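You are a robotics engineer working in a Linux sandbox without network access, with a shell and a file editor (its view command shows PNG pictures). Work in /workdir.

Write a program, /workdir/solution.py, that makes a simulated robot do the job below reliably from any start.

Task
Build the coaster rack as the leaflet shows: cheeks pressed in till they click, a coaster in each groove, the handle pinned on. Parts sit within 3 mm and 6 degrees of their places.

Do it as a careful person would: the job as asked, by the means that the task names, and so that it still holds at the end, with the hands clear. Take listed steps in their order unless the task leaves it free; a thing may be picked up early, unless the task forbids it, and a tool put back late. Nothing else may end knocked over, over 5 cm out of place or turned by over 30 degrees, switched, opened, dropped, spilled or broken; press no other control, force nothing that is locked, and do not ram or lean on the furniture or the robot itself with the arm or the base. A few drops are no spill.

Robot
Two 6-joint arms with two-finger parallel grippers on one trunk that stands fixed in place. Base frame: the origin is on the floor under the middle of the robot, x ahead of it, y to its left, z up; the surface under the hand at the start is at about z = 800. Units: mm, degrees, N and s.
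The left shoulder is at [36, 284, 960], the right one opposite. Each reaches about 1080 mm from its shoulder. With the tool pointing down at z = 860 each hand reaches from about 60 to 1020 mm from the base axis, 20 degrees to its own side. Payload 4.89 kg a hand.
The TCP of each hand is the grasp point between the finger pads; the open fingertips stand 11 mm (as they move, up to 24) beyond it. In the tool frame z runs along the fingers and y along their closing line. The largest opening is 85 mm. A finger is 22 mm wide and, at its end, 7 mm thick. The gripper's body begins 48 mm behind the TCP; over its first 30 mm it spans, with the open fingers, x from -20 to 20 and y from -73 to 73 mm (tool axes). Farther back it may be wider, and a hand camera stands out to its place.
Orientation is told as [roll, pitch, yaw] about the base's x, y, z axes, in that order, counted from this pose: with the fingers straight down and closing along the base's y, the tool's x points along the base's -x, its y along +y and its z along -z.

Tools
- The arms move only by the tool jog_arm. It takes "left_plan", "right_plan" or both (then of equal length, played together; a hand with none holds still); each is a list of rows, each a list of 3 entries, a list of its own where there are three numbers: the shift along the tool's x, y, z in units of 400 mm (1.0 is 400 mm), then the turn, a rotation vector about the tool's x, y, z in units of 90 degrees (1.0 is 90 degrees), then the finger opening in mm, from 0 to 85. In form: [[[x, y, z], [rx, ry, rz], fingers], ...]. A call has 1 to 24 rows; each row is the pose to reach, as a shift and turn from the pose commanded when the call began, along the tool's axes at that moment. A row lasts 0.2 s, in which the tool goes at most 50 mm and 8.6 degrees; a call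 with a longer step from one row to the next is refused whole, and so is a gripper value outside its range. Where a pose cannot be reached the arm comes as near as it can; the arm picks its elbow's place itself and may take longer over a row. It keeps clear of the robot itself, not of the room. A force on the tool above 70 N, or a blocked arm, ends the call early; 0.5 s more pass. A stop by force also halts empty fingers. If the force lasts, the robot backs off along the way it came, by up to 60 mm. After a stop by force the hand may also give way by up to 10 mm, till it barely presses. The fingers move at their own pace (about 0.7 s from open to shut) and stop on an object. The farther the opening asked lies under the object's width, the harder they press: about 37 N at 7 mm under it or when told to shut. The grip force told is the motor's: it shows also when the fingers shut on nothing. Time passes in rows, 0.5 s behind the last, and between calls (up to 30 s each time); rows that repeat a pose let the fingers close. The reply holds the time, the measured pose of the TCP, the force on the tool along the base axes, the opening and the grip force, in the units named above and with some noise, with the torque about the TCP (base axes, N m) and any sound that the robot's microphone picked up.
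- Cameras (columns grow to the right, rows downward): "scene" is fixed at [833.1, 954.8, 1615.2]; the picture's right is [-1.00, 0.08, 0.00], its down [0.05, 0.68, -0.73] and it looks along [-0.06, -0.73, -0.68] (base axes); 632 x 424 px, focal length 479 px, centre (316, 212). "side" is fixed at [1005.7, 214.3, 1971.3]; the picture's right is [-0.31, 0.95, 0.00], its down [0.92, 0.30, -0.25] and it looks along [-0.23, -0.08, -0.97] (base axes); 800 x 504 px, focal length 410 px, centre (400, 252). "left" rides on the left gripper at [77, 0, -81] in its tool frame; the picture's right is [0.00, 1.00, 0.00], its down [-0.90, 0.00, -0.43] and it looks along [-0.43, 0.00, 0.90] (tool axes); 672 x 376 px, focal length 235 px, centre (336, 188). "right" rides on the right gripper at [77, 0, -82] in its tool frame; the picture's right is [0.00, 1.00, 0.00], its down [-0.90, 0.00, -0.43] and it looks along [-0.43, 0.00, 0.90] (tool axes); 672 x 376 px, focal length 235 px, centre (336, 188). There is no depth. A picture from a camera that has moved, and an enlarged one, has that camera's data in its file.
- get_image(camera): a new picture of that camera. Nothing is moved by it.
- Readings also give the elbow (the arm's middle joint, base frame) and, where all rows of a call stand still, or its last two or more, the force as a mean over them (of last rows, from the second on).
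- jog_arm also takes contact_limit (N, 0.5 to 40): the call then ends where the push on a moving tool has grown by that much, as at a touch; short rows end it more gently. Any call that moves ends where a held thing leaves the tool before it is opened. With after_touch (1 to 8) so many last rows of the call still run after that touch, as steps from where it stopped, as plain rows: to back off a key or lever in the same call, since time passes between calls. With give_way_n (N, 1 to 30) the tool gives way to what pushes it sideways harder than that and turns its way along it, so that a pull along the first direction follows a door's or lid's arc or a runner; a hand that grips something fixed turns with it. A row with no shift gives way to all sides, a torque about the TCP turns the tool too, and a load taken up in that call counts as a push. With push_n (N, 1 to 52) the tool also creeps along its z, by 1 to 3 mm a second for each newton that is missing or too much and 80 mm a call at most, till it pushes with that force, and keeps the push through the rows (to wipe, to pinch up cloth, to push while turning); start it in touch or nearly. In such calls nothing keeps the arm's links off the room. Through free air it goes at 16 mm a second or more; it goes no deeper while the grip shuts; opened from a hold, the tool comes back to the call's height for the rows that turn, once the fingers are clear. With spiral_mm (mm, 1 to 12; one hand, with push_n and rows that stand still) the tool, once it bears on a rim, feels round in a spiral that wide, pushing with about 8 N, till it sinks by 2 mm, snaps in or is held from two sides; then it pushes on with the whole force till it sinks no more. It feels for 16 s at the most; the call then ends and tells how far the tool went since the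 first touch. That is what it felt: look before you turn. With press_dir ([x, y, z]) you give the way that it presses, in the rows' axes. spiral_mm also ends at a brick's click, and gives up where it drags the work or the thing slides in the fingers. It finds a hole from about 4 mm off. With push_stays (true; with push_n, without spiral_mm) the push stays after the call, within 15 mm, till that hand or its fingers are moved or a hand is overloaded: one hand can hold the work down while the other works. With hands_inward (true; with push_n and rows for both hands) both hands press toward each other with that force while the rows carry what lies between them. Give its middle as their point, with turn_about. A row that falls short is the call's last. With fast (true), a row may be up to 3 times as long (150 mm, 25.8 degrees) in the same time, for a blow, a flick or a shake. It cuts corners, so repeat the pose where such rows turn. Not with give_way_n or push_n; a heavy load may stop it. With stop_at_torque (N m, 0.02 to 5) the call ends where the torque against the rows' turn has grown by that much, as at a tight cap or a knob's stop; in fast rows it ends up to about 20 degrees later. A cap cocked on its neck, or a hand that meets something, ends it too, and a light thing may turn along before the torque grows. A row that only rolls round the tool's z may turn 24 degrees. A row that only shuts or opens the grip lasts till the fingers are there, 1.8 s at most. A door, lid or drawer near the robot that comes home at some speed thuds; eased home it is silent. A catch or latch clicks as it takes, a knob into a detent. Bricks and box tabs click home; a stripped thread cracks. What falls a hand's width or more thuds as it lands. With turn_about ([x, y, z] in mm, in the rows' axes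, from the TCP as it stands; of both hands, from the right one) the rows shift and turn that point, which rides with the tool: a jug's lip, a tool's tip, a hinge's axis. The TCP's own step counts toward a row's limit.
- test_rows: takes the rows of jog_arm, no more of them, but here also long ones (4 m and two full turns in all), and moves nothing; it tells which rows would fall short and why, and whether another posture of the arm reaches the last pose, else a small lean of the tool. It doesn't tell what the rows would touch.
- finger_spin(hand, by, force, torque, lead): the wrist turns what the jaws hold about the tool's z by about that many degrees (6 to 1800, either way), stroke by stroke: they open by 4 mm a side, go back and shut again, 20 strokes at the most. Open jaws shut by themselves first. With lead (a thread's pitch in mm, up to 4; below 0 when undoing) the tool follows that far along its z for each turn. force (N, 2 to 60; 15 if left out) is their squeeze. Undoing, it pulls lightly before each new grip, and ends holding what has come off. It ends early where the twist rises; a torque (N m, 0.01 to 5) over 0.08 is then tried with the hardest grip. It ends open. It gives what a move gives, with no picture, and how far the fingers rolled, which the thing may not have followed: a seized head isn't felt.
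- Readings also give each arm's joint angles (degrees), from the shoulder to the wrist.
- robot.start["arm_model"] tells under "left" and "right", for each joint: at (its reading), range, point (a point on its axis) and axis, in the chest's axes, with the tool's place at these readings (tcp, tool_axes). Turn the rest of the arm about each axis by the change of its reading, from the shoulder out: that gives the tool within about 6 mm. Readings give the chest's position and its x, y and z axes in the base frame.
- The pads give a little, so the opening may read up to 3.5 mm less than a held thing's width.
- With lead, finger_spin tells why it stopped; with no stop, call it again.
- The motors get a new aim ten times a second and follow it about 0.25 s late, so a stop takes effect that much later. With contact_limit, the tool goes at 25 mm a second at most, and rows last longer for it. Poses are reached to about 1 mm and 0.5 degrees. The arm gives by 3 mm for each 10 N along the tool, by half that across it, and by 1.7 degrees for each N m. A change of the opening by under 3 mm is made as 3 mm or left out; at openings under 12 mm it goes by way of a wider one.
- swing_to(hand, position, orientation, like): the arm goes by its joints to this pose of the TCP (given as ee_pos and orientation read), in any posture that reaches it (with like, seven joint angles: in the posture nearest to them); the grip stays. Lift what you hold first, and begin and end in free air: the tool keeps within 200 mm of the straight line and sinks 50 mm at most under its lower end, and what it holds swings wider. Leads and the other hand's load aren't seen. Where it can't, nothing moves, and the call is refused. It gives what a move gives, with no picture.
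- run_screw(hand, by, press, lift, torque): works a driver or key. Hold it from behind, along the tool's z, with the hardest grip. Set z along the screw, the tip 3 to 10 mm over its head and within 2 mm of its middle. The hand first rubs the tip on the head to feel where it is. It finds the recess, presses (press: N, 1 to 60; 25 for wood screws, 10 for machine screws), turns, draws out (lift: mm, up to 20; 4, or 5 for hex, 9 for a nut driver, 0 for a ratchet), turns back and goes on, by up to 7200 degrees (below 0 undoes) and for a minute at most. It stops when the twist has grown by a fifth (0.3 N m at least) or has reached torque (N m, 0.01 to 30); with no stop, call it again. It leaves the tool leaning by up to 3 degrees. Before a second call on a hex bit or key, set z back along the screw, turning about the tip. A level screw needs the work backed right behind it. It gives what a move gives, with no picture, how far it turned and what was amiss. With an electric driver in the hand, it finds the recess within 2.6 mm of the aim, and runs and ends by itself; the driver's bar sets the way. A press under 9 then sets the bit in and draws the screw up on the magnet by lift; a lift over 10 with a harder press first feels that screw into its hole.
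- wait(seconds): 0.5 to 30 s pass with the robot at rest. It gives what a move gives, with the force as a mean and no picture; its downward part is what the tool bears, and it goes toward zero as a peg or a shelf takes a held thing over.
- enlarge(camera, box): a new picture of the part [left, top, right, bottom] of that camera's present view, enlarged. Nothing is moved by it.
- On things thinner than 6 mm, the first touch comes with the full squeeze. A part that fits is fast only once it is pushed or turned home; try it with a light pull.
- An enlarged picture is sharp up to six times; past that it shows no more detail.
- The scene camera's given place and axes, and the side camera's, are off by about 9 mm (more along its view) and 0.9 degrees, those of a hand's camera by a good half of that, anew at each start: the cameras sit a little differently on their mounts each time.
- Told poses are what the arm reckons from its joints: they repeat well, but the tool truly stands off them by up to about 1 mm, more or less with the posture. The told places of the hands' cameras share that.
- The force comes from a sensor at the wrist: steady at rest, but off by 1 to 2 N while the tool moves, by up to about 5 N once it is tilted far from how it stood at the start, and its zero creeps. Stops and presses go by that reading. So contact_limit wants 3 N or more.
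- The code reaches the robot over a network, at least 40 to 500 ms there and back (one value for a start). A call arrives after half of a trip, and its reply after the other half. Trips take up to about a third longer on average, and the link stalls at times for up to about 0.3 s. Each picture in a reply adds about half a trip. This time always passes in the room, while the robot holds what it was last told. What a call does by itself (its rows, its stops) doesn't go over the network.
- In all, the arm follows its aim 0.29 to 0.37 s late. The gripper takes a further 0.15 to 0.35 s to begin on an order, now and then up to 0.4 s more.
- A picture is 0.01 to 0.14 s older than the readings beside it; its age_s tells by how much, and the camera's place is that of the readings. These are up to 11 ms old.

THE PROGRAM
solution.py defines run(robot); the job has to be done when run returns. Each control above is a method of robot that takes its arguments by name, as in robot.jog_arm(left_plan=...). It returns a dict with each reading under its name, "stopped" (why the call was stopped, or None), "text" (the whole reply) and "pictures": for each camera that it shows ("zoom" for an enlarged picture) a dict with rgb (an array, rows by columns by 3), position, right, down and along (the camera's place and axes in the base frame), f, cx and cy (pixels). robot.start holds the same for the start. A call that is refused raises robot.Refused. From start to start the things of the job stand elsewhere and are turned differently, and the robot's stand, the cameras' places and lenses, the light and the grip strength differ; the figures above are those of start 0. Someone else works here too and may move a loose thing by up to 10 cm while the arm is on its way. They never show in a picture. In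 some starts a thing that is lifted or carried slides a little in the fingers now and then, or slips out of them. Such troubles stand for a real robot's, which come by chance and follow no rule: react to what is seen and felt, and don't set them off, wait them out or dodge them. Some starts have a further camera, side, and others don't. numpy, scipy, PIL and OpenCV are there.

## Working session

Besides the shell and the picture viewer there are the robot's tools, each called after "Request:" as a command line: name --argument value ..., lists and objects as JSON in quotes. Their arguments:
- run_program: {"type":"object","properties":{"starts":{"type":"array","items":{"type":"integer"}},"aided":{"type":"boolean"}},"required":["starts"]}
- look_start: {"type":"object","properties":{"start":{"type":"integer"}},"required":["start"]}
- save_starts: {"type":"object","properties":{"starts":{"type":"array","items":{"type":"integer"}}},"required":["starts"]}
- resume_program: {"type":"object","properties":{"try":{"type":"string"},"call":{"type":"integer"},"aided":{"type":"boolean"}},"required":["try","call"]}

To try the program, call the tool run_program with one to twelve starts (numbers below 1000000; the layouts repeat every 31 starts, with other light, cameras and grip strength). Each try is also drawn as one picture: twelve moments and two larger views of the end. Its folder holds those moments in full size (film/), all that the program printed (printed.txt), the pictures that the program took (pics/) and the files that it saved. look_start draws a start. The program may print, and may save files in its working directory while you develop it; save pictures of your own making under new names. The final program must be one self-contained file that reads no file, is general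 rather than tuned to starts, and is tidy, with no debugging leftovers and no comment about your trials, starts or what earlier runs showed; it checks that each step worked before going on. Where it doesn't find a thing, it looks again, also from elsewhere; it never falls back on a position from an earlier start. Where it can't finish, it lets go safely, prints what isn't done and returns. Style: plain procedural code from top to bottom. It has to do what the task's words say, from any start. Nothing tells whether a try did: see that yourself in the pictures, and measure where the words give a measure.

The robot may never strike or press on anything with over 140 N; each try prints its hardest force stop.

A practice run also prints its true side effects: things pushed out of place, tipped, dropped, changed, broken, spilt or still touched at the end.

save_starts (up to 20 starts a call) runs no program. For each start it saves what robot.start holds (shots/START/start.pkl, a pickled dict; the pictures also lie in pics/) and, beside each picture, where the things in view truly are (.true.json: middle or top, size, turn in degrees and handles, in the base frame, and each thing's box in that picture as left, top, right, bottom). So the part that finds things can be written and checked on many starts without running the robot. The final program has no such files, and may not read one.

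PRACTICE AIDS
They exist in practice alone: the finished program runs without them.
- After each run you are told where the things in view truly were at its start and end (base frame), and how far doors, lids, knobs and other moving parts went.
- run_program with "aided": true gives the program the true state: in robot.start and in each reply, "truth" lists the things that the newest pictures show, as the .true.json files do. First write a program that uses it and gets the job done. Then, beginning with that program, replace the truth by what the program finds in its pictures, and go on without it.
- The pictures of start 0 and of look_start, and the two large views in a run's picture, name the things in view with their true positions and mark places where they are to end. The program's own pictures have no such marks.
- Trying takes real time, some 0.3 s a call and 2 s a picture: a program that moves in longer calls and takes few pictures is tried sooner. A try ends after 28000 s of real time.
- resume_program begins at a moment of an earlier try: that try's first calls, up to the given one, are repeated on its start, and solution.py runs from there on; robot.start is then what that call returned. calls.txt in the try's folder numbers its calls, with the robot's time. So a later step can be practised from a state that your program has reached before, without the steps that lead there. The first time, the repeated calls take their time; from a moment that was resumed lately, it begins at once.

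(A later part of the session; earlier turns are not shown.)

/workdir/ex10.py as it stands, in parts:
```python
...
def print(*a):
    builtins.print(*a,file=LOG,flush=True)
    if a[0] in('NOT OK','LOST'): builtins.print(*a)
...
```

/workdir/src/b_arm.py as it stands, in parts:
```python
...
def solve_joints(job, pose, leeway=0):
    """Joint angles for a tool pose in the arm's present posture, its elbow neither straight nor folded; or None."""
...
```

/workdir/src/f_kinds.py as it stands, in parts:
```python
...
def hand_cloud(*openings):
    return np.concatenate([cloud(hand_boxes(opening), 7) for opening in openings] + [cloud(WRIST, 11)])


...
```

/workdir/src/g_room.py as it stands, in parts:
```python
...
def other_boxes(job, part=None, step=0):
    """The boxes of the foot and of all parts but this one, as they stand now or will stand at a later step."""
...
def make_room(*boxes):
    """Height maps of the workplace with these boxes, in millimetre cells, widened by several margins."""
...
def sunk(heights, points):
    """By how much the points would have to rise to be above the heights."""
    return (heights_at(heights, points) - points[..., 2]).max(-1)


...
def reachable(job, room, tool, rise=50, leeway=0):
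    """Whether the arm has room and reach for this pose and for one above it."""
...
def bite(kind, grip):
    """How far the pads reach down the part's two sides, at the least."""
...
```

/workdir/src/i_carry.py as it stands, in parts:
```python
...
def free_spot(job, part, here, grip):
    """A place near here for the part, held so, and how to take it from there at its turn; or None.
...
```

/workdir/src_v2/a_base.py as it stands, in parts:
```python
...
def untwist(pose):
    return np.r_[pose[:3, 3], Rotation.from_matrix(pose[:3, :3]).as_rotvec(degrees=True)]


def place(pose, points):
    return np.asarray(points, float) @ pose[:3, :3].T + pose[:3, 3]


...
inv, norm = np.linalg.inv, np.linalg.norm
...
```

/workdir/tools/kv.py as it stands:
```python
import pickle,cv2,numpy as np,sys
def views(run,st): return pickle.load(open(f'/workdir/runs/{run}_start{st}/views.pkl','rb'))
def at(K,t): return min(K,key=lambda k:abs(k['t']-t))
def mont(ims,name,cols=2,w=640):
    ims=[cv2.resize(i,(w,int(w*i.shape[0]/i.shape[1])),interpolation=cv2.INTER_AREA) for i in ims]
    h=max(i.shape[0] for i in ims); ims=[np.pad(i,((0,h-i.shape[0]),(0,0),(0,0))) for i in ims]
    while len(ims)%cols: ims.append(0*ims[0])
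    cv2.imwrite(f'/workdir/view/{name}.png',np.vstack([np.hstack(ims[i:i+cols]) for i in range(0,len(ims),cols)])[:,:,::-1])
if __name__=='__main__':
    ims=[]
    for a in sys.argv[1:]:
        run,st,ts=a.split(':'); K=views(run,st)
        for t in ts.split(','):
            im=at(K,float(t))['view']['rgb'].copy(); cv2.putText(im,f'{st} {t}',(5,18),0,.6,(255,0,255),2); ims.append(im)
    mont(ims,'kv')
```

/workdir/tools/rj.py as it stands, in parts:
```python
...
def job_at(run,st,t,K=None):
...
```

Request:
run_program --starts '[3,9,13,15,16,17,18,19,20,21,22,23]' --aided true

```text
start 3: the program ran to its end; ended at 1052 s after 519 calls; force stops 0; side effects: none; picture: runs/023_start3/film.png
truly, at the start (base frame, mm): oiled coaster middle [395.0, 694.0, 859.0], turned -90.0 degrees; oiled coaster middle [395.0, 658.0, 859.0], turned -90.0 degrees; oiled coaster middle [395.0, 622.0, 859.0], turned -90.0 degrees; oiled coaster middle [395.0, 586.0, 859.0], turned -90.0 degrees; tusk pin middle [478.0, 228.0, 815.0], turned -166.0 degrees; tusk pin middle [501.0, 144.0, 807.0], turned 80.0 degrees; rack handle middle [506.0, 628.0, 812.0], turned -84.0 degrees; rack cheek middle [395.0, 269.0, 884.0], turned -90.0 degrees; rack cheek middle [395.0, 221.0, 884.0], turned -90.0 degrees; rack foot middle [367.0, 425.0, 819.0], turned -90.0 degrees; rack kit board middle [395.0, 425.0, 811.0], turned -90.0 degrees; pine blank middle [622.0, 547.0, 834.0], turned -88.0 degrees; pine blank middle [621.0, 547.0, 822.0], turned -88.0 degrees; cork scrap middle [657.0, -88.0, 879.0], turned -90.0 degrees; pine blank middle [622.0, 547.0, 810.0], turned -90.0 degrees; clamp pad middle [577.0, 166.0, 830.0], slid to -0.0 (shut 0.0, open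 30.0)
truly, at the end (base frame, mm): oiled coaster middle [446.0, 669.0, 856.0], turned 0.0 degrees; oiled coaster middle [367.0, 411.0, 864.0], turned -90.0 degrees; oiled coaster middle [367.0, 470.0, 864.0], turned -90.0 degrees; oiled coaster middle [367.0, 381.0, 864.0], turned -90.0 degrees; tusk pin middle [478.0, 228.0, 815.0], turned -166.0 degrees; tusk pin middle [501.0, 144.0, 807.0], turned 80.0 degrees; rack handle middle [507.0, 628.0, 812.0], turned -84.0 degrees; rack cheek middle [367.0, 504.0, 890.0], turned -90.0 degrees; rack cheek middle [368.0, 346.0, 890.0], turned -90.0 degrees; pine blank middle [619.0, 662.0, 834.0], turned -89.0 degrees; pine blank middle [621.0, 664.0, 822.0], turned -91.0 degrees; pine blank middle [620.0, 662.0, 810.0], turned -88.0 degrees; blue parts box middle [620.0, 605.0, 822.0], turned -90.0 degrees; pine blank middle [622.0, 547.0, 834.0], turned -88.0 degrees; pine blank middle [621.0, 547.0, 822.0], turned -88.0 degrees; pine blank middle [622.0, 547.0, 810.0], turned -90.0 degrees
truly, parts that move: clamp pad slides from 0 (shut) to 30 (open) mm: -0 at the start, -0 to -0 on the way, -0 at the end; press platen slides from 0 (shut) to 70 (open) mm: -0 at the start, -0 to -0 on the way, -0 at the end; fittings drawer slides from 0 (shut) to 340 (open) mm: 0 at the start, 0 to 0 on the way, 0 at the end; transfer pusher slides from 0 (shut) to 122 (open) mm: -0 at the start, -0 to -0 on the way, -0 at the end
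Stopped: a coaster would not go home. Not fitted: coaster, handle, pin, pin

start 9: the program ran to its end; ended at 540 s after 290 calls; force stops 0; side effects: none; picture: runs/023_start9/film.png
truly, at the start (base frame, mm): oiled coaster middle [947.0, 176.0, 859.0], turned -135.0 degrees; oiled coaster middle [921.0, 151.0, 859.0], turned -135.0 degrees; oiled coaster middle [896.0, 125.0, 859.0], turned -135.0 degrees; oiled coaster middle [870.0, 100.0, 859.0], turned -135.0 degrees; tusk pin middle [629.0, 7.0, 807.0], turned -125.0 degrees; tusk pin middle [527.0, -287.0, 807.0], turned 114.0 degrees; rack handle middle [802.0, -59.0, 822.0], turned -135.0 degrees; rack cheek middle [646.0, -124.0, 884.0], turned -135.0 degrees; rack cheek middle [612.0, -158.0, 884.0], turned -135.0 degrees; rack foot middle [737.0, 6.0, 819.0], turned -135.0 degrees; clamp pad middle [702.0, -326.0, 830.0], slid to -0.0 (shut 0.0, open 30.0); rack kit board middle [757.0, -14.0, 811.0], turned -135.0 degrees; clear acrylic offcut middle [453.0, -458.0, 755.0], turned -153.0 degrees; short grey plastic strip middle [496.0, -522.0, 808.0], turned -135.0 degrees; cork scrap middle [580.0, -562.0, 879.0], turned -135.0 degrees; grey plastic plate middle [521.0, -549.0, 807.0], turned -135.0 degrees
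truly, at the end (base frame, mm): oiled coaster middle [745.0, 17.0, 864.0], turned -135.0 degrees; oiled coaster middle [726.0, -6.0, 864.0], turned -135.0 degrees; oiled coaster middle [769.0, 36.0, 864.0], turned -135.0 degrees; oiled coaster middle [706.0, -28.0, 864.0], turned -135.0 degrees; tusk pin middle [547.0, -119.0, 816.0], turned -135.0 degrees; tusk pin middle [527.0, -287.0, 807.0], turned 114.0 degrees; rack handle middle [778.0, -92.0, 822.0], turned -135.0 degrees; rack cheek middle [792.0, 61.0, 890.0], turned -135.0 degrees; rack cheek middle [681.0, -51.0, 890.0], turned -135.0 degrees; rack foot middle [737.0, 5.0, 819.0], turned -135.0 degrees; rack kit board middle [757.0, -14.0, 811.0], turned -135.0 degrees; pine blank middle [1004.0, -88.0, 834.0], turned -133.0 degrees; fittings drawer middle [707.0, -80.0, 675.0], slid to 0.0 (shut 0.0, open 340.0); pine blank middle [1003.0, -87.0, 822.0], turned -133.0 degrees; pine blank middle [1003.0, -88.0, 810.0], turned -135.0 degrees; blue parts box middle [1043.0, -46.0, 822.0], turned -135.0 degrees
truly, parts that move: clamp pad slides from 0 (shut) to 30 (open) mm: -0 at the start, -0 to -0 on the way, -0 at the end; press platen slides from 0 (shut) to 70 (open) mm: -0 at the start, -0 to -0 on the way, -0 at the end; fittings drawer slides from 0 (shut) to 340 (open) mm: 0 at the start, 0 to 0 on the way, 0 at the end; transfer pusher slides from 0 (shut) to 122 (open) mm: -0 at the start, -0 to -0 on the way, -0 at the end; packing drawer slides from 0 (shut) to 340 (open) mm: 0 at the start, 0 to 0 on the way, 0 at the end
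Stopped: a coaster lies where the fingers cannot get at it. Not fitted: coaster, handle, pin, pin

start 13: the program ran to its end; ended at 656 s after 361 calls; force stops 0; side effects: none; picture: runs/023_start13/film.png
truly, at the start (base frame, mm): oiled coaster middle [911.0, 212.0, 859.0], turned -135.0 degrees; oiled coaster middle [886.0, 186.0, 859.0], turned -135.0 degrees; oiled coaster middle [861.0, 161.0, 859.0], turned -135.0 degrees; oiled coaster middle [835.0, 135.0, 859.0], turned -135.0 degrees; tusk pin middle [616.0, 45.0, 815.0], turned -108.0 degrees; tusk pin middle [495.0, -207.0, 811.0], turned 55.0 degrees; rack handle middle [735.0, -116.0, 814.0], turned 44.0 degrees; rack cheek middle [611.0, -89.0, 884.0], turned -135.0 degrees; rack cheek middle [577.0, -123.0, 884.0], turned -135.0 degrees; clamp pad middle [667.0, -291.0, 830.0], slid to -0.0 (shut 0.0, open 30.0); rack foot middle [701.0, 41.0, 819.0], turned -135.0 degrees; press platen middle [819.0, -314.0, 946.0], slid to -0.0 (shut 0.0, open 70.0); rack kit board middle [721.0, 21.0, 811.0], turned -135.0 degrees
truly, at the end (base frame, mm): oiled coaster middle [712.0, 51.0, 864.0], turned -135.0 degrees; oiled coaster middle [690.0, 30.0, 864.0], turned -135.0 degrees; oiled coaster middle [733.0, 72.0, 864.0], turned -135.0 degrees; oiled coaster middle [670.0, 8.0, 864.0], turned -135.0 degrees; tusk pin middle [641.0, -19.0, 945.0], turned -135.0 degrees; tusk pin middle [761.0, 100.0, 945.0], turned 45.0 degrees; rack handle middle [701.0, 40.0, 935.0], turned 45.0 degrees; rack cheek middle [757.0, 97.0, 890.0], turned -135.0 degrees; rack cheek middle [645.0, -15.0, 890.0], turned -135.0 degrees; rack foot middle [701.0, 41.0, 819.0], turned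 -135.0 degrees; rack kit board middle [721.0, 21.0, 811.0], turned -135.0 degrees; pine blank middle [968.0, -52.0, 834.0], turned -133.0 degrees; pine blank middle [968.0, -52.0, 822.0], turned -133.0 degrees; pine blank middle [968.0, -53.0, 810.0], turned -135.0 degrees; blue parts box middle [1008.0, -10.0, 822.0], turned -135.0 degrees; pine blank middle [1047.0, 31.0, 834.0], turned -134.0 degrees
truly, parts that move: clamp pad slides from 0 (shut) to 30 (open) mm: -0 at the start, -0 to -0 on the way, -0 at the end; press platen slides from 0 (shut) to 70 (open) mm: -0 at the start, -0 to -0 on the way, -0 at the end; fittings drawer slides from 0 (shut) to 340 (open) mm: 0 at the start, 0 to 0 on the way, 0 at the end; transfer pusher slides from 0 (shut) to 122 (open) mm: -0 at the start, -0 to -0 on the way, -0 at the end; packing drawer slides from 0 (shut) to 340 (open) mm: 0 at the start, 0 to 0 on the way, 0 at the end

start 15: the program ran to its end; ended at 665 s after 367 calls; force stops 0; side effects: none; picture: runs/023_start15/film.png
truly, at the start (base frame, mm): oiled coaster middle [876.0, 176.0, 859.0], turned -135.0 degrees; oiled coaster middle [851.0, 151.0, 859.0], turned -135.0 degrees; oiled coaster middle [825.0, 125.0, 859.0], turned -135.0 degrees; oiled coaster middle [800.0, 100.0, 859.0], turned -135.0 degrees; tusk pin middle [422.0, -135.0, 811.0], turned -164.0 degrees; tusk pin middle [573.0, -326.0, 807.0], turned 120.0 degrees; rack handle middle [723.0, -119.0, 816.0], turned -135.0 degrees; rack cheek middle [576.0, -124.0, 884.0], turned -135.0 degrees; rack cheek middle [542.0, -158.0, 884.0], turned -135.0 degrees; clamp pad middle [631.0, -326.0, 830.0], slid to -0.0 (shut 0.0, open 30.0); clear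 acrylic offcut middle [382.0, -458.0, 755.0], turned -153.0 degrees; rack foot middle [666.0, 6.0, 819.0], turned -135.0 degrees; short grey plastic strip middle [426.0, -522.0, 808.0], turned -135.0 degrees; black suction head middle [607.0, -529.0, 885.0], turned -135.0 degrees; press platen middle [784.0, -349.0, 946.0], slid to -0.0 (shut 0.0, open 70.0); cork scrap middle [523.0, -577.0, 879.0], turned -135.0 degrees
truly, at the end (base frame, mm): oiled coaster middle [676.0, 17.0, 864.0], turned -135.0 degrees; oiled coaster middle [656.0, -6.0, 864.0], turned -135.0 degrees; oiled coaster middle [699.0, 36.0, 864.0], turned -135.0 degrees; oiled coaster middle [635.0, -27.0, 864.0], turned -135.0 degrees; tusk pin middle [606.0, -55.0, 945.0], turned -135.0 degrees; tusk pin middle [726.0, 65.0, 945.0], turned 45.0 degrees; rack handle middle [666.0, 5.0, 935.0], turned -135.0 degrees; rack cheek middle [722.0, 61.0, 890.0], turned -135.0 degrees; rack cheek middle [610.0, -51.0, 890.0], turned -136.0 degrees; rack foot middle [666.0, 5.0, 819.0], turned -135.0 degrees; rack kit board middle [686.0, -14.0, 811.0], turned -135.0 degrees; pine blank middle [933.0, -88.0, 834.0], turned -133.0 degrees; pine blank middle [932.0, -87.0, 822.0], turned -133.0 degrees; pine blank middle [932.0, -88.0, 810.0], turned -135.0 degrees; blue parts box middle [972.0, -46.0, 822.0], turned -135.0 degrees; pine blank middle [1012.0, -4.0, 834.0], turned -134.0 degrees
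truly, parts that move: clamp pad slides from 0 (shut) to 30 (open) mm: -0 at the start, -0 to -0 on the way, -0 at the end; press platen slides from 0 (shut) to 70 (open) mm: -0 at the start, -0 to -0 on the way, -0 at the end; fittings drawer slides from 0 (shut) to 340 (open) mm: 0 at the start, 0 to 0 on the way, 0 at the end; transfer pusher slides from 0 (shut) to 122 (open) mm: -0 at the start, -0 to -0 on the way, -0 at the end; packing drawer slides from 0 (shut) to 340 (open) mm: 0 at the start, 0 to 0 on the way, 0 at the end

start 16: the program ran to its end; ended at 711 s after 375 calls; force stops 0; side effects: none; picture: runs/023_start16/film.png
truly, at the start (base frame, mm): oiled coaster middle [911.0, 141.0, 859.0], turned -135.0 degrees; oiled coaster middle [886.0, 115.0, 859.0], turned -135.0 degrees; oiled coaster middle [861.0, 90.0, 859.0], turned -135.0 degrees; oiled coaster middle [835.0, 64.0, 859.0], turned -135.0 degrees; tusk pin middle [481.0, -190.0, 816.0], turned -131.0 degrees; tusk pin middle [480.0, -316.0, 807.0], turned -84.0 degrees; rack handle middle [867.0, -51.0, 817.0], turned 38.0 degrees; rack cheek middle [611.0, -160.0, 884.0], turned -135.0 degrees; rack cheek middle [577.0, -194.0, 884.0], turned -135.0 degrees; clamp pad middle [667.0, -361.0, 830.0], slid to -0.0 (shut 0.0, open 30.0); press platen middle [819.0, -385.0, 946.0], slid to -0.0 (shut 0.0, open 70.0); rack foot middle [701.0, -30.0, 819.0], turned -135.0 degrees; black suction head middle [642.0, -564.0, 885.0], turned -135.0 degrees; rack kit board middle [721.0, -49.0, 811.0], turned -135.0 degrees; grooved pine coaster middle [746.0, -484.0, 864.0], turned -135.0 degrees; short grey plastic strip middle [461.0, -557.0, 808.0], turned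 -135.0 degrees
truly, at the end (base frame, mm): oiled coaster middle [712.0, -20.0, 864.0], turned -134.0 degrees; oiled coaster middle [691.0, -41.0, 864.0], turned -135.0 degrees; oiled coaster middle [732.0, 2.0, 864.0], turned -135.0 degrees; oiled coaster middle [669.0, -62.0, 864.0], turned -135.0 degrees; tusk pin middle [641.0, -90.0, 945.0], turned -135.0 degrees; tusk pin middle [761.0, 29.0, 945.0], turned 45.0 degrees; rack handle middle [701.0, -31.0, 935.0], turned 45.0 degrees; rack cheek middle [757.0, 25.0, 890.0], turned -135.0 degrees; rack cheek middle [645.0, -86.0, 890.0], turned -136.0 degrees; rack foot middle [701.0, -30.0, 819.0], turned -135.0 degrees; rack kit board middle [721.0, -50.0, 811.0], turned -135.0 degrees; pine blank middle [968.0, -123.0, 834.0], turned -133.0 degrees; pine blank middle [968.0, -123.0, 822.0], turned -133.0 degrees; pine blank middle [968.0, -124.0, 810.0], turned -135.0 degrees; blue parts box middle [1008.0, -81.0, 822.0], turned -135.0 degrees; pine blank middle [1047.0, -40.0, 834.0], turned -134.0 degrees
truly, parts that move: clamp pad slides from 0 (shut) to 30 (open) mm: -0 at the start, -0 to -0 on the way, -0 at the end; press platen slides from 0 (shut) to 70 (open) mm: -0 at the start, -0 to -0 on the way, -0 at the end; fittings drawer slides from 0 (shut) to 340 (open) mm: 0 at the start, 0 to 0 on the way, 0 at the end; transfer pusher slides from 0 (shut) to 122 (open) mm: -0 at the start, -0 to -0 on the way, -0 at the end; packing drawer slides from 0 (shut) to 340 (open) mm: 0 at the start, 0 to 0 on the way, 0 at the end

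start 17: the program ran to its end; ended at 654 s after 369 calls; force stops 0; side effects: none; picture: runs/023_start17/film.png
truly, at the start (base frame, mm): oiled coaster middle [947.0, 176.0, 859.0], turned -135.0 degrees; oiled coaster middle [921.0, 151.0, 859.0], turned -135.0 degrees; oiled coaster middle [896.0, 125.0, 859.0], turned -135.0 degrees; oiled coaster middle [870.0, 100.0, 859.0], turned -135.0 degrees; tusk pin middle [546.0, -119.0, 816.0], turned 121.0 degrees; tusk pin middle [554.0, -211.0, 816.0], turned -83.0 degrees; rack handle middle [774.0, -58.0, 822.0], turned -136.0 degrees; rack cheek middle [646.0, -124.0, 884.0], turned -135.0 degrees; rack cheek middle [612.0, -158.0, 884.0], turned -135.0 degrees; clamp pad middle [702.0, -326.0, 830.0], slid to -0.0 (shut 0.0, open 30.0); press platen middle [854.0, -349.0, 946.0], slid to -0.0 (shut 0.0, open 70.0); rack foot middle [737.0, 6.0, 819.0], turned -135.0 degrees; black suction head middle [677.0, -529.0, 885.0], turned -135.0 degrees; rack kit board middle [757.0, -14.0, 811.0], turned -135.0 degrees; clear acrylic offcut middle [453.0, -458.0, 755.0], turned -153.0 degrees; grooved pine coaster middle [781.0, -448.0, 864.0], turned -135.0 degrees
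truly, at the end (base frame, mm): oiled coaster middle [747.0, 16.0, 864.0], turned -134.0 degrees; oiled coaster middle [726.0, -5.0, 864.0], turned -135.0 degrees; oiled coaster middle [768.0, 37.0, 864.0], turned -135.0 degrees; oiled coaster middle [704.0, -27.0, 864.0], turned -135.0 degrees; tusk pin middle [676.0, -55.0, 945.0], turned -135.0 degrees; tusk pin middle [796.0, 65.0, 945.0], turned 45.0 degrees; rack handle middle [736.0, 5.0, 935.0], turned -135.0 degrees; rack cheek middle [792.0, 61.0, 890.0], turned -135.0 degrees; rack cheek middle [680.0, -50.0, 890.0], turned -135.0 degrees; rack foot middle [736.0, 5.0, 819.0], turned -135.0 degrees; rack kit board middle [757.0, -14.0, 811.0], turned -135.0 degrees; pine blank middle [1004.0, -88.0, 834.0], turned -133.0 degrees; pine blank middle [1003.0, -88.0, 822.0], turned -133.0 degrees; pine blank middle [1003.0, -88.0, 810.0], turned -135.0 degrees; blue parts box middle [1043.0, -46.0, 822.0], turned -135.0 degrees; pine blank middle [1082.0, -5.0, 834.0], turned -134.0 degrees
truly, parts that move: clamp pad slides from 0 (shut) to 30 (open) mm: -0 at the start, -0 to -0 on the way, -0 at the end; press platen slides from 0 (shut) to 70 (open) mm: -0 at the start, -0 to -0 on the way, -0 at the end; fittings drawer slides from 0 (shut) to 340 (open) mm: 0 at the start, 0 to 0 on the way, 0 at the end; transfer pusher slides from 0 (shut) to 122 (open) mm: -0 at the start, -0 to -0 on the way, -0 at the end; packing drawer slides from 0 (shut) to 340 (open) mm: 0 at the start, 0 to 0 on the way, 0 at the end

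start 18: the program ran to its end; ended at 728 s after 415 calls; force stops 0; side effects: none; picture: runs/023_start18/film.png
truly, at the start (base frame, mm): oiled coaster middle [395.0, 744.0, 859.0], turned -90.0 degrees; oiled coaster middle [395.0, 708.0, 859.0], turned -90.0 degrees; oiled coaster middle [395.0, 672.0, 859.0], turned -90.0 degrees; oiled coaster middle [395.0, 636.0, 859.0], turned -90.0 degrees; tusk pin middle [465.0, 261.0, 816.0], turned 37.0 degrees; tusk pin middle [489.0, 170.0, 809.0], turned 41.0 degrees; rack handle middle [459.0, 475.0, 822.0], turned -90.0 degrees; rack cheek middle [395.0, 319.0, 884.0], turned -90.0 degrees; rack cheek middle [395.0, 271.0, 884.0], turned -90.0 degrees; rack foot middle [367.0, 475.0, 819.0], turned -90.0 degrees; rack kit board middle [395.0, 475.0, 811.0], turned -90.0 degrees; cork scrap middle [657.0, -38.0, 879.0], turned -90.0 degrees; short grey plastic strip middle [570.0, -68.0, 808.0], turned -90.0 degrees; clamp pad middle [577.0, 216.0, 830.0], slid to -0.0 (shut 0.0, open 30.0); clear acrylic offcut middle [494.0, -54.0, 755.0], turned -108.0 degrees; cork scrap middle [677.0, -39.0, 879.0], turned -90.0 degrees
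truly, at the end (base frame, mm): oiled coaster middle [366.0, 490.0, 864.0], turned -90.0 degrees; oiled coaster middle [366.0, 460.0, 864.0], turned -90.0 degrees; oiled coaster middle [366.0, 521.0, 864.0], turned -90.0 degrees; oiled coaster middle [366.0, 431.0, 864.0], turned -90.0 degrees; tusk pin middle [365.0, 391.0, 945.0], turned -90.0 degrees; tusk pin middle [366.0, 560.0, 945.0], turned 90.0 degrees; rack handle middle [366.0, 476.0, 935.0], turned -90.0 degrees; rack cheek middle [366.0, 554.0, 890.0], turned -90.0 degrees; rack cheek middle [366.0, 396.0, 890.0], turned -90.0 degrees; rack foot middle [366.0, 475.0, 819.0], turned -90.0 degrees; rack kit board middle [394.0, 475.0, 811.0], turned -90.0 degrees; clamp pad middle [577.0, 216.0, 830.0], slid to -0.0 (shut 0.0, open 30.0); press platen middle [701.0, 307.0, 946.0], slid to -0.0 (shut 0.0, open 70.0); fittings drawer middle [407.0, 393.0, 675.0], slid to 0.0 (shut 0.0, open 340.0); pine blank middle [622.0, 597.0, 834.0], turned -88.0 degrees; pine blank middle [621.0, 597.0, 822.0], turned -88.0 degrees
truly, parts that move: clamp pad slides from 0 (shut) to 30 (open) mm: -0 at the start, -0 to -0 on the way, -0 at the end; press platen slides from 0 (shut) to 70 (open) mm: -0 at the start, -0 to -0 on the way, -0 at the end; fittings drawer slides from 0 (shut) to 340 (open) mm: 0 at the start, 0 to 0 on the way, 0 at the end; transfer pusher slides from 0 (shut) to 122 (open) mm: -0 at the start, -0 to -0 on the way, -0 at the end; packing drawer slides from 0 (shut) to 340 (open) mm: 0 at the start, 0 to 0 on the way, 0 at the end

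start 19: the program ran to its end; ended at 687 s after 422 calls; force stops 0; side effects: none; picture: runs/023_start19/film.png
truly, at the start (base frame, mm): oiled coaster middle [876.0, 176.0, 859.0], turned -135.0 degrees; oiled coaster middle [851.0, 151.0, 859.0], turned -135.0 degrees; oiled coaster middle [825.0, 125.0, 859.0], turned -135.0 degrees; oiled coaster middle [800.0, 100.0, 859.0], turned -135.0 degrees; tusk pin middle [465.0, -118.0, 816.0], turned 90.0 degrees; tusk pin middle [492.0, -315.0, 807.0], turned 84.0 degrees; rack handle middle [765.0, -49.0, 822.0], turned 39.0 degrees; rack cheek middle [576.0, -124.0, 884.0], turned -135.0 degrees; rack cheek middle [542.0, -158.0, 884.0], turned -135.0 degrees; clamp pad middle [631.0, -326.0, 830.0], slid to -0.0 (shut 0.0, open 30.0); rack foot middle [666.0, 6.0, 819.0], turned -135.0 degrees; rack kit board middle [686.0, -14.0, 811.0], turned -135.0 degrees; press platen middle [784.0, -349.0, 946.0], slid to -0.0 (shut 0.0, open 70.0); black suction head middle [607.0, -529.0, 885.0], turned -135.0 degrees; cork scrap middle [509.0, -562.0, 879.0], turned -135.0 degrees
truly, at the end (base frame, mm): oiled coaster middle [677.0, 17.0, 864.0], turned -135.0 degrees; oiled coaster middle [656.0, -5.0, 864.0], turned -135.0 degrees; oiled coaster middle [698.0, 38.0, 864.0], turned -135.0 degrees; oiled coaster middle [635.0, -25.0, 864.0], turned -135.0 degrees; tusk pin middle [727.0, 66.0, 945.0], turned 45.0 degrees; tusk pin middle [607.0, -53.0, 945.0], turned -135.0 degrees; rack handle middle [667.0, 6.0, 935.0], turned 45.0 degrees; rack cheek middle [722.0, 62.0, 890.0], turned -135.0 degrees; rack cheek middle [611.0, -50.0, 890.0], turned -135.0 degrees; rack foot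 middle [667.0, 6.0, 819.0], turned -135.0 degrees; rack kit board middle [686.0, -14.0, 811.0], turned -135.0 degrees; clamp pad middle [631.0, -326.0, 830.0], slid to -0.0 (shut 0.0, open 30.0); press platen middle [784.0, -349.0, 946.0], slid to -0.0 (shut 0.0, open 70.0); fittings drawer middle [636.0, -80.0, 675.0], slid to 0.0 (shut 0.0, open 340.0); pine blank middle [933.0, -88.0, 834.0], turned -133.0 degrees; pine blank middle [932.0, -87.0, 822.0], turned -133.0 degrees
truly, parts that move: clamp pad slides from 0 (shut) to 30 (open) mm: -0 at the start, -0 to -0 on the way, -0 at the end; press platen slides from 0 (shut) to 70 (open) mm: -0 at the start, -0 to -0 on the way, -0 at the end; fittings drawer slides from 0 (shut) to 340 (open) mm: 0 at the start, 0 to 0 on the way, 0 at the end; transfer pusher slides from 0 (shut) to 122 (open) mm: -0 at the start, -0 to -0 on the way, -0 at the end; packing drawer slides from 0 (shut) to 340 (open) mm: 0 at the start, 0 to 0 on the way, 0 at the end

start 20: the program ran to its end; ended at 640 s after 384 calls; force stops 0; side effects: none; picture: runs/023_start20/film.png
truly, at the start (base frame, mm): oiled coaster middle [445.0, 744.0, 859.0], turned -90.0 degrees; oiled coaster middle [445.0, 708.0, 859.0], turned -90.0 degrees; oiled coaster middle [445.0, 672.0, 859.0], turned -90.0 degrees; oiled coaster middle [445.0, 636.0, 859.0], turned -90.0 degrees; tusk pin middle [335.0, 277.0, 807.0], turned -89.0 degrees; tusk pin middle [482.0, 120.0, 807.0], turned -32.0 degrees; rack handle middle [544.0, 390.0, 817.0], turned -111.0 degrees; rack cheek middle [445.0, 319.0, 884.0], turned -90.0 degrees; rack cheek middle [445.0, 271.0, 884.0], turned -90.0 degrees; rack foot middle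 [417.0, 475.0, 819.0], turned -90.0 degrees; rack kit board middle [445.0, 475.0, 811.0], turned -90.0 degrees; clamp pad middle [627.0, 216.0, 830.0], slid to -0.0 (shut 0.0, open 30.0); cork scrap middle [707.0, -37.0, 879.0], turned -90.0 degrees; short grey plastic strip middle [620.0, -68.0, 808.0], turned -90.0 degrees; black suction head middle [753.0, 55.0, 885.0], turned -90.0 degrees; cork scrap middle [727.0, -39.0, 879.0], turned -90.0 degrees
truly, at the end (base frame, mm): oiled coaster middle [417.0, 489.0, 864.0], turned -90.0 degrees; oiled coaster middle [417.0, 459.0, 864.0], turned -90.0 degrees; oiled coaster middle [418.0, 519.0, 864.0], turned -90.0 degrees; oiled coaster middle [417.0, 430.0, 864.0], turned -90.0 degrees; tusk pin middle [417.0, 389.0, 945.0], turned -90.0 degrees; tusk pin middle [417.0, 558.0, 945.0], turned 90.0 degrees; rack handle middle [417.0, 474.0, 935.0], turned -90.0 degrees; rack cheek middle [417.0, 553.0, 890.0], turned -90.0 degrees; rack cheek middle [417.0, 395.0, 890.0], turned -89.0 degrees; rack foot middle [417.0, 474.0, 819.0], turned -90.0 degrees; rack kit board middle [445.0, 475.0, 811.0], turned -90.0 degrees; pine blank middle [672.0, 597.0, 834.0], turned -88.0 degrees; pine blank middle [671.0, 597.0, 822.0], turned -88.0 degrees; pine blank middle [672.0, 597.0, 810.0], turned -90.0 degrees; blue parts box middle [670.0, 655.0, 822.0], turned -90.0 degrees; pine blank middle [669.0, 712.0, 834.0], turned -89.0 degrees
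truly, parts that move: clamp pad slides from 0 (shut) to 30 (open) mm: -0 at the start, -0 to -0 on the way, -0 at the end; press platen slides from 0 (shut) to 70 (open) mm: -0 at the start, -0 to -0 on the way, -0 at the end; fittings drawer slides from 0 (shut) to 340 (open) mm: 0 at the start, 0 to 0 on the way, 0 at the end; transfer pusher slides from 0 (shut) to 122 (open) mm: -0 at the start, -0 to -0 on the way, -0 at the end; packing drawer slides from 0 (shut) to 340 (open) mm: 0 at the start, 0 to 0 on the way, 0 at the end

start 21: the program ran to its end; ended at 669 s after 327 calls; force stops 0; side effects: none; picture: runs/023_start21/film.png
truly, at the start (base frame, mm): oiled coaster middle [445.0, 794.0, 859.0], turned -90.0 degrees; oiled coaster middle [445.0, 758.0, 859.0], turned -90.0 degrees; oiled coaster middle [445.0, 722.0, 859.0], turned -90.0 degrees; oiled coaster middle [445.0, 686.0, 859.0], turned -90.0 degrees; tusk pin middle [334.0, 378.0, 811.0], turned 39.0 degrees; tusk pin middle [456.0, 174.0, 807.0], turned -27.0 degrees; rack handle middle [510.0, 322.0, 817.0], turned -89.0 degrees; rack cheek middle [445.0, 369.0, 884.0], turned -90.0 degrees; rack cheek middle [445.0, 321.0, 884.0], turned -90.0 degrees; rack foot middle [417.0, 525.0, 819.0], turned -90.0 degrees; rack kit board middle [445.0, 525.0, 811.0], turned -90.0 degrees; short grey plastic strip middle [620.0, -18.0, 808.0], turned -90.0 degrees; cork scrap middle [708.0, 12.0, 879.0], turned -90.0 degrees; clear acrylic offcut middle [544.0, -4.0, 755.0], turned -108.0 degrees; pine blank middle [672.0, 647.0, 834.0], turned -88.0 degrees; long grey plastic bar middle [620.0, -81.0, 809.0], turned -90.0 degrees
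truly, at the end (base frame, mm): oiled coaster middle [417.0, 541.0, 864.0], turned -90.0 degrees; oiled coaster middle [416.0, 510.0, 864.0], turned -90.0 degrees; oiled coaster middle [416.0, 571.0, 864.0], turned -90.0 degrees; oiled coaster middle [416.0, 481.0, 864.0], turned -90.0 degrees; tusk pin middle [333.0, 378.0, 811.0], turned 40.0 degrees; tusk pin middle [456.0, 174.0, 807.0], turned -27.0 degrees; rack handle middle [417.0, 525.0, 935.0], turned -90.0 degrees; rack cheek middle [417.0, 604.0, 890.0], turned -90.0 degrees; rack cheek middle [417.0, 446.0, 890.0], turned -90.0 degrees; rack foot middle [417.0, 525.0, 819.0], turned -90.0 degrees; rack kit board middle [445.0, 525.0, 811.0], turned -90.0 degrees; fittings drawer middle [457.0, 443.0, 675.0], slid to 0.0 (shut 0.0, open 340.0); clamp pad middle [627.0, 266.0, 830.0], slid to -0.0 (shut 0.0, open 30.0); press platen middle [751.0, 357.0, 946.0], slid to -0.0 (shut 0.0, open 70.0); pine blank middle [672.0, 647.0, 834.0], turned -88.0 degrees; pine blank middle [671.0, 647.0, 822.0], turned -88.0 degrees
truly, parts that move: press platen slides from 0 (shut) to 70 (open) mm: -0 at the start, -0 to -0 on the way, -0 at the end; clamp pad slides from 0 (shut) to 30 (open) mm: -0 at the start, -0 to -0 on the way, -0 at the end; fittings drawer slides from 0 (shut) to 340 (open) mm: 0 at the start, 0 to 0 on the way, 0 at the end; transfer pusher slides from 0 (shut) to 122 (open) mm: -0 at the start, -0 to -0 on the way, -0 at the end
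Stopped: a pin lies where the fingers cannot get at it. Not fitted: pin, pin

start 22: the program ran to its end; ended at 589 s after 346 calls; force stops 0; side effects: none; picture: runs/023_start22/film.png
truly, at the start (base frame, mm): oiled coaster middle [911.0, 141.0, 859.0], turned -135.0 degrees; oiled coaster middle [886.0, 115.0, 859.0], turned -135.0 degrees; oiled coaster middle [861.0, 90.0, 859.0], turned -135.0 degrees; oiled coaster middle [835.0, 64.0, 859.0], turned -135.0 degrees; tusk pin middle [659.0, 28.0, 812.0], turned 126.0 degrees; tusk pin middle [513.0, -235.0, 816.0], turned 27.0 degrees; rack handle middle [794.0, -87.0, 822.0], turned 69.0 degrees; rack cheek middle [611.0, -160.0, 884.0], turned -135.0 degrees; rack cheek middle [577.0, -194.0, 884.0], turned -135.0 degrees; clamp pad middle [667.0, -361.0, 830.0], slid to -0.0 (shut 0.0, open 30.0); press platen middle [819.0, -385.0, 946.0], slid to -0.0 (shut 0.0, open 70.0); rack foot middle [701.0, -30.0, 819.0], turned -135.0 degrees; rack kit board middle [721.0, -49.0, 811.0], turned -135.0 degrees; black suction head middle [642.0, -564.0, 885.0], turned -135.0 degrees; grooved pine coaster middle [746.0, -484.0, 864.0], turned -135.0 degrees
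truly, at the end (base frame, mm): oiled coaster middle [713.0, -19.0, 864.0], turned -135.0 degrees; oiled coaster middle [691.0, -40.0, 864.0], turned -135.0 degrees; oiled coaster middle [734.0, 3.0, 864.0], turned -135.0 degrees; oiled coaster middle [670.0, -60.0, 864.0], turned -135.0 degrees; tusk pin middle [762.0, 31.0, 945.0], turned 45.0 degrees; tusk pin middle [642.0, -88.0, 945.0], turned -135.0 degrees; rack handle middle [702.0, -29.0, 935.0], turned 45.0 degrees; rack cheek middle [757.0, 27.0, 890.0], turned -135.0 degrees; rack cheek middle [646.0, -85.0, 890.0], turned -135.0 degrees; rack foot middle [702.0, -29.0, 819.0], turned -135.0 degrees; rack kit board middle [721.0, -50.0, 811.0], turned -135.0 degrees; clamp pad middle [667.0, -361.0, 830.0], slid to -0.0 (shut 0.0, open 30.0); press platen middle [819.0, -385.0, 946.0], slid to -0.0 (shut 0.0, open 70.0); fittings drawer middle [671.0, -116.0, 675.0], slid to 0.0 (shut 0.0, open 340.0); pine blank middle [968.0, -123.0, 834.0], turned -133.0 degrees; pine blank middle [968.0, -123.0, 822.0], turned -133.0 degrees
truly, parts that move: clamp pad slides from 0 (shut) to 30 (open) mm: -0 at the start, -0 to -0 on the way, -0 at the end; press platen slides from 0 (shut) to 70 (open) mm: -0 at the start, -0 to -0 on the way, -0 at the end; fittings drawer slides from 0 (shut) to 340 (open) mm: 0 at the start, 0 to 0 on the way, 0 at the end; packing drawer slides from 0 (shut) to 340 (open) mm: 0 at the start, 0 to 0 on the way, 0 at the end

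start 23: the program ran to its end; ended at 628 s after 328 calls; force stops 0; side effects: none; picture: runs/023_start23/film.png
truly, at the start (base frame, mm): oiled coaster middle [947.0, 247.0, 859.0], turned -135.0 degrees; oiled coaster middle [921.0, 221.0, 859.0], turned -135.0 degrees; oiled coaster middle [896.0, 196.0, 859.0], turned -135.0 degrees; oiled coaster middle [870.0, 170.0, 859.0], turned -135.0 degrees; tusk pin middle [685.0, -154.0, 812.0], turned -35.0 degrees; tusk pin middle [507.0, -207.0, 807.0], turned 136.0 degrees; rack handle middle [831.0, 13.0, 822.0], turned 37.0 degrees; rack cheek middle [646.0, -54.0, 884.0], turned -135.0 degrees; rack cheek middle [612.0, -88.0, 884.0], turned -135.0 degrees; clamp pad middle [702.0, -255.0, 830.0], slid to -0.0 (shut 0.0, open 30.0); clear acrylic offcut middle [453.0, -387.0, 755.0], turned -153.0 degrees; short grey plastic strip middle [496.0, -451.0, 808.0], turned -135.0 degrees; rack foot middle [737.0, 76.0, 819.0], turned -135.0 degrees; cork scrap middle [580.0, -491.0, 879.0], turned -135.0 degrees; rack kit board middle [757.0, 57.0, 811.0], turned -135.0 degrees; black suction head middle [677.0, -458.0, 885.0], turned -135.0 degrees
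truly, at the end (base frame, mm): oiled coaster middle [748.0, 86.0, 864.0], turned -135.0 degrees; oiled coaster middle [726.0, 65.0, 864.0], turned -135.0 degrees; oiled coaster middle [767.0, 108.0, 864.0], turned -135.0 degrees; oiled coaster middle [705.0, 43.0, 864.0], turned -135.0 degrees; tusk pin middle [796.0, 135.0, 945.0], turned 45.0 degrees; tusk pin middle [676.0, 16.0, 945.0], turned -135.0 degrees; rack handle middle [736.0, 75.0, 935.0], turned 45.0 degrees; rack cheek middle [792.0, 132.0, 890.0], turned -135.0 degrees; rack cheek middle [680.0, 20.0, 890.0], turned -135.0 degrees; rack foot middle [736.0, 76.0, 819.0], turned -135.0 degrees; rack kit board middle [757.0, 57.0, 811.0], turned -135.0 degrees; pine blank middle [1004.0, -17.0, 834.0], turned -133.0 degrees; pine blank middle [1003.0, -17.0, 822.0], turned -133.0 degrees; pine blank middle [1003.0, -17.0, 810.0], turned -135.0 degrees; blue parts box middle [1043.0, 25.0, 822.0], turned -135.0 degrees; pine blank middle [1082.0, 66.0, 834.0], turned -134.0 degrees
truly, parts that move: clamp pad slides from 0 (shut) to 30 (open) mm: -0 at the start, -0 to -0 on the way, -0 at the end; press platen slides from 0 (shut) to 70 (open) mm: -0 at the start, -0 to -0 on the way, -0 at the end; fittings drawer slides from 0 (shut) to 340 (open) mm: 0 at the start, 0 to 0 on the way, 0 at the end; transfer pusher slides from 0 (shut) to 122 (open) mm: -0 at the start, -0 to -0 on the way, -0 at the end; packing drawer slides from 0 (shut) to 340 (open) mm: 0 at the start, 0 to 0 on the way, 0 at the end
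```

```bash
cd /workdir && ./L 023 3 1000 150 | awk '$1>440' | grep -av ' way ' | head -24; echo; ./L 023 9 12 150; echo;  ./L 023 21 1000 140 | grep -a 'pin\|hemmed'
```

```text
 452.2 stop stopped in row 7 : the force on the tool changed by as much [0.2, 0.9, 1.3]
 462.5 grip coaster [-1.1 1 -0.2 -0.1 0 0 ] 0.91 @[-241.9 49.1 65.9] y90 t0 TRUE d[0.2 3.7 -1.1] y90 t0
 462.5 spot coaster (7.3, ([-240 , 50 , 56.5, 0 , 0 , 90 ]), 0)
 475.1 stop stopped in row 7 : the force on the tool changed by as much [0.8, -0.5, 0.6]
 483.1 grip coaster [-1.1 0.5 -0.1 -0.2 -0.1 0 ] 0.92 @[-241.1 49.2 66.5] y90 t0 TRUE d[0.4 3.6 -1.7] y90 t0
 483.1 spot coaster (7.3, ([-240 , 50 , 56.5, 0 , 0 , 90 ]), 0)
 495.9 stop stopped in row 7 : the force on the tool changed by as much [0.2, -0.1, 0.3]
 504.2 grip coaster [-0.2 0.7 -0.2 0 -0.4 0 ] 0.93 @[-240.8 49.6 66.4] y90 t0 TRUE d[0.2 4.3 -1.6] y90 t0
 504.2 spot coaster (7.3, ([-240 , 50 , 56.5, 0 , 0 , 90 ]), 0)
 517.1 stop stopped in row 7 : the force on the tool changed by as much [0.7, -0.4, 0.7]
 525.3 grip coaster [-0.2 0.3 -0.4 0 -0.4 0 ] 0.92 @[-240.8 49.7 66.5] y90 t0 TRUE d[0.1 4.1 -1.7] y90 t0
 525.3 spot coaster (7.3, ([-240 , 50 , 56.5, 0 , 0 , 90 ]), 0)
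 538.3 stop stopped in row 6 : the force on the tool changed by as much [0.8, -0.5, 0.4]
 546.4 grip coaster [-0.3 0.2 -0.2 0 -0.4 0 ] 0.92 @[-240.6 49.7 66.8] y90 t0 TRUE d[1 4.1 -1 ] y90 t0
 546.4 spot coaster (7.3, ([-240 , 50 , 56.5, 0 , 0 , 90 ]), 0)
 559.2 stop stopped in row 6 : the force on the tool changed by as much [0.3, -0.2, 1.3]
 567.2 grip coaster [0 0.1 -0.1 0 -0.3 0 ] 0.91 @[-240.3 49.6 66.8] y90 t0 TRUE d[0.6 4.2 -1 ] y90 t0
 567.2 spot coaster (7.3, ([-240 , 50 , 56.5, 0 , 0 , 90 ]), 0)
 580.1 stop stopped in row 6 : the force on the tool changed by as much [0.9, -0.1, -0.1]
 588.3 grip coaster [-0.4 -0.1 -0.1 0.1 -0.4 0 ] 0.92 @[-240.5 50 66.6] y90 t0 TRUE d[0.8 3.9 -1.8] y90 t0
 588.3 spot coaster (7.3, ([-240 , 50 , 56.5, 0 , 0 , 90 ]), 0)
 601.4 stop stopped in row 6 : the force on the tool changed by as much [0.8, 0.2, -0.2]
 609.7 grip coaster [-0.1 0.1 -0.2 0.1 -0.4 0 ] 0.93 @[-240.6 50.2 66.8] y90 t0 TRUE d[1 3.7 -1 ] y90 t0
 609.7 spot coaster (7.3, ([-240 , 50 , 56.5, 0 , 0 , 90 ]), 0)

 465.1 stop stopped in row 10 : the force on the tool changed by as muc [0.7, 0.5, -0.4]
 465.1 fed coaster (0, 0) short 1.4 [-0.5 0.6 -1.3 0.4 0.2 -0.3] [0.7, 0.5, -0.4]
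 468.9 placed coaster [-0.2 0.3 -0.1 0 0 0.2] 0.91 @[14.8 -27.7 64.4] y0 t0 TRUE d[0.3 -0.2 0.9] y0 t0
 468.9 plan coaster (13.2, ([0 , -47.9, 40.9, -112.2, 112.2, 26.9]), 20, -15.0)
 474.6 hover coaster [0.3 0.4 -0.2 0.1 0 0 ] 0.93 @[-268.7 0.4 59.3] y0 t0 TRUE d[-1.2 -1 1 ] y0 t0
 482.3 took coaster 12.2 25.1 [-0.3 -0.4 -0.5 -0.1 0.2 0 ]
 482.3 way coaster [[-269, 1, 81], [-211, 60, 81], [-155, 92, 67], [-111, 88, 86], [-55, 88, 86], [-15, 60, 86], [-15, 4, 86], [-15, -28, 86]]
 527.8 grip coaster [0.7 -0.9 1.9 -0.5 0.4 0 ] 0.87 @[-14.4 -27.6 83.4] y0 t0 TRUE d[-0.9 -1.1 2.9] y0 t2
 534.0 stop stopped in row 10 : the force on the tool changed by as muc [0.7, -0.5, -0.2]
 534.0 fed coaster (0, 0) short -1.2 [1 0.1 0.8 0 0 -0.2] [0.7, -0.5, -0.2]
 537.9 placed coaster [0.2 -2.5 0 0.1 0 0 ] 0.91 @[-14.8 -30.5 64.5] y0 t0 TRUE d[0.2 -0.3 0.8] y0 t0
 537.9 plan coaster None

 45.0 colours pin [(([136, -97, -54]), 0.91), (([358, 25, -120]), 0.82)]
 45.0 colours pin [(([358, 25, -120]), 0.82), (([338, -1, 48]), 0.59)]
 65.5 colours pin [(([136, -99, -54]), 0.96), (([158, -121, 132]), 0.59)]
 65.5 closely pin @[146.7 -111.1 10.8] y-51 t19 TRUE d[0.6 -0.9 0.8] y129 t19 0.88
 74.6 colours pin [(([358, 25, -114]), 0.99), (([348, -5, 72]), 0.65)]
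 74.6 closely pin @[351.1 10.6 6.9] y-117 t7 TRUE d[0.2 -0.7 0.7] y63 t7 0.89
 74.6 hemmed? handle 5.3 4.3
 74.6 hemmed? pin 99 99
 74.6 hemmed? pin 0.0 2.5
 222.7 hemmed? handle 3.8 4.3
 222.7 hemmed? pin 99 99
 222.7 hemmed? pin 0.0 2.5
 664.8 colours pin [(([136, -100, -54]), 0.96), (([158, -122, 132]), 0.6)]
 664.8 closely pin @[146.6 -111.7 10.4] y-50 t19 TRUE d[0.7 -1.3 1.1] y130 t19 0.86
 664.8 plan pin None
```

```bash
cd /workdir && ./L 023 3 1000 150 | awk '$1>375 && $1<455' | cut -c1-140; cat > t18.py <<'EOF'
exec(open('tools/rj.py').read())
job=job_at('023',3,483.1); p=job.held; kind=p.kind
room=make_room(other_boxes(job,p)); goal=p.goals[0]
print(untwist(inv(job.grip)),bite(kind,job.grip))
tool=goal@inv(job.grip); print(untwist(tool),sunk(room[0],place(tool,hand_cloud(16))),solve_joints(job,tool,3),reachable(job,room,tool,50,3))
s=free_spot(job,p,job.aim['left']@job.grip,job.grip); print(untwist(inv(s.plan.grip)),s.plan.cost)
EOF
python3 t18.py
```

```text
 388.5 grip coaster [-0.1 -0.2 -0.1 0.5 0.3 -0.3] 0.81 @[-7.7 63.9 72.1] y0 t1 TRUE d[3.1 2 -1.2] y0 t1
 395.9 grip coaster [-0.3 -0.2 0.1 0.4 0.1 -0.4] 0.85 @[3.5 8.6 87.1] y0 t1 TRUE d[2.7 1.3 -1.3] y0 t1
 399.9 grip coaster [-0.2 -0.3 -0.2 0.6 0.2 -0.4] 0.9 @[3.6 -15.7 101.9] y0 t1 TRUE d[2.5 1.5 -1.1] y0 t1
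 403.6 grip coaster [-0.4 -0.4 -0.3 0.5 0.3 -0.3] 0.88 @[15.6 -27.5 87 ] y0 t1 TRUE d[3.4 2.3 -1.2] y0 t1
 409.8 stop stopped in row 10 : the force on the tool changed by as muc [0.9, 0.1, 0.8]
 409.8 fed coaster (0, 0) short 0.2 [-0.4 0.2 -0.2 -0.1 -0.1 0.2] [0.9, 0.1, 0.8]
 413.8 placed coaster [-0.4 0 -0.1 0 0.1 -0.1] 0.91 @[14.6 -28 64.4] y0 t0 TRUE d[2.5 1.8 -1.6] y0 t0
 413.8 plan coaster (7.8, ([0 , -47.9, 40.9, -112.2, 112.2, 26.9]), 20, False)
 419.6 hover coaster [1.4 0.3 -1.1 -0.3 -0.2 -0.1] 0.93 @[-267.6 0.3 58.4] y0 t0 TRUE d[1.8 2.7 -0.5] y0 t0
 426.8 took coaster 12.0 23.5 [-0.7 0 -0.8 -0.2 -0.1 0.1]
 426.8 grip coaster [-0.3 0.4 -0.2 0.4 -0.1 0.1] 0.83 @[-267.7 0.6 58.7] y0 t0 TRUE d[1.8 2.4 -0.9] y0 t0
 426.8 spot coaster (10.2, ([-240 , 50 , 56.5, 0 , 0 , 90 ]), 0)
 426.8 way coaster [[-267, 0, 81], [-248, 34, 85], [-248, 38, 85], [-240, 50, 66]]
 452.2 stop stopped in row 7 : the force on the tool changed by as much [0.2, 0.9, 1.3]
[   2.8    0.3   38.9  127.1 -127.3   -0.1] 32.57573729496168
[ -12.2  -27.7  103.4  127.1 -127.3   -0.1] 26.565691933597066 [-29.7 -21.7   0.  143.8 122.1  90.1 -29.5] True
    spot coaster (7.3, array([-240. ,   50. ,   56.5,    0. ,    0. ,   90. ]), 0)
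[  -0.    -0.    38.5 -127.3  127.3    0. ] 5.9971180904690415
```

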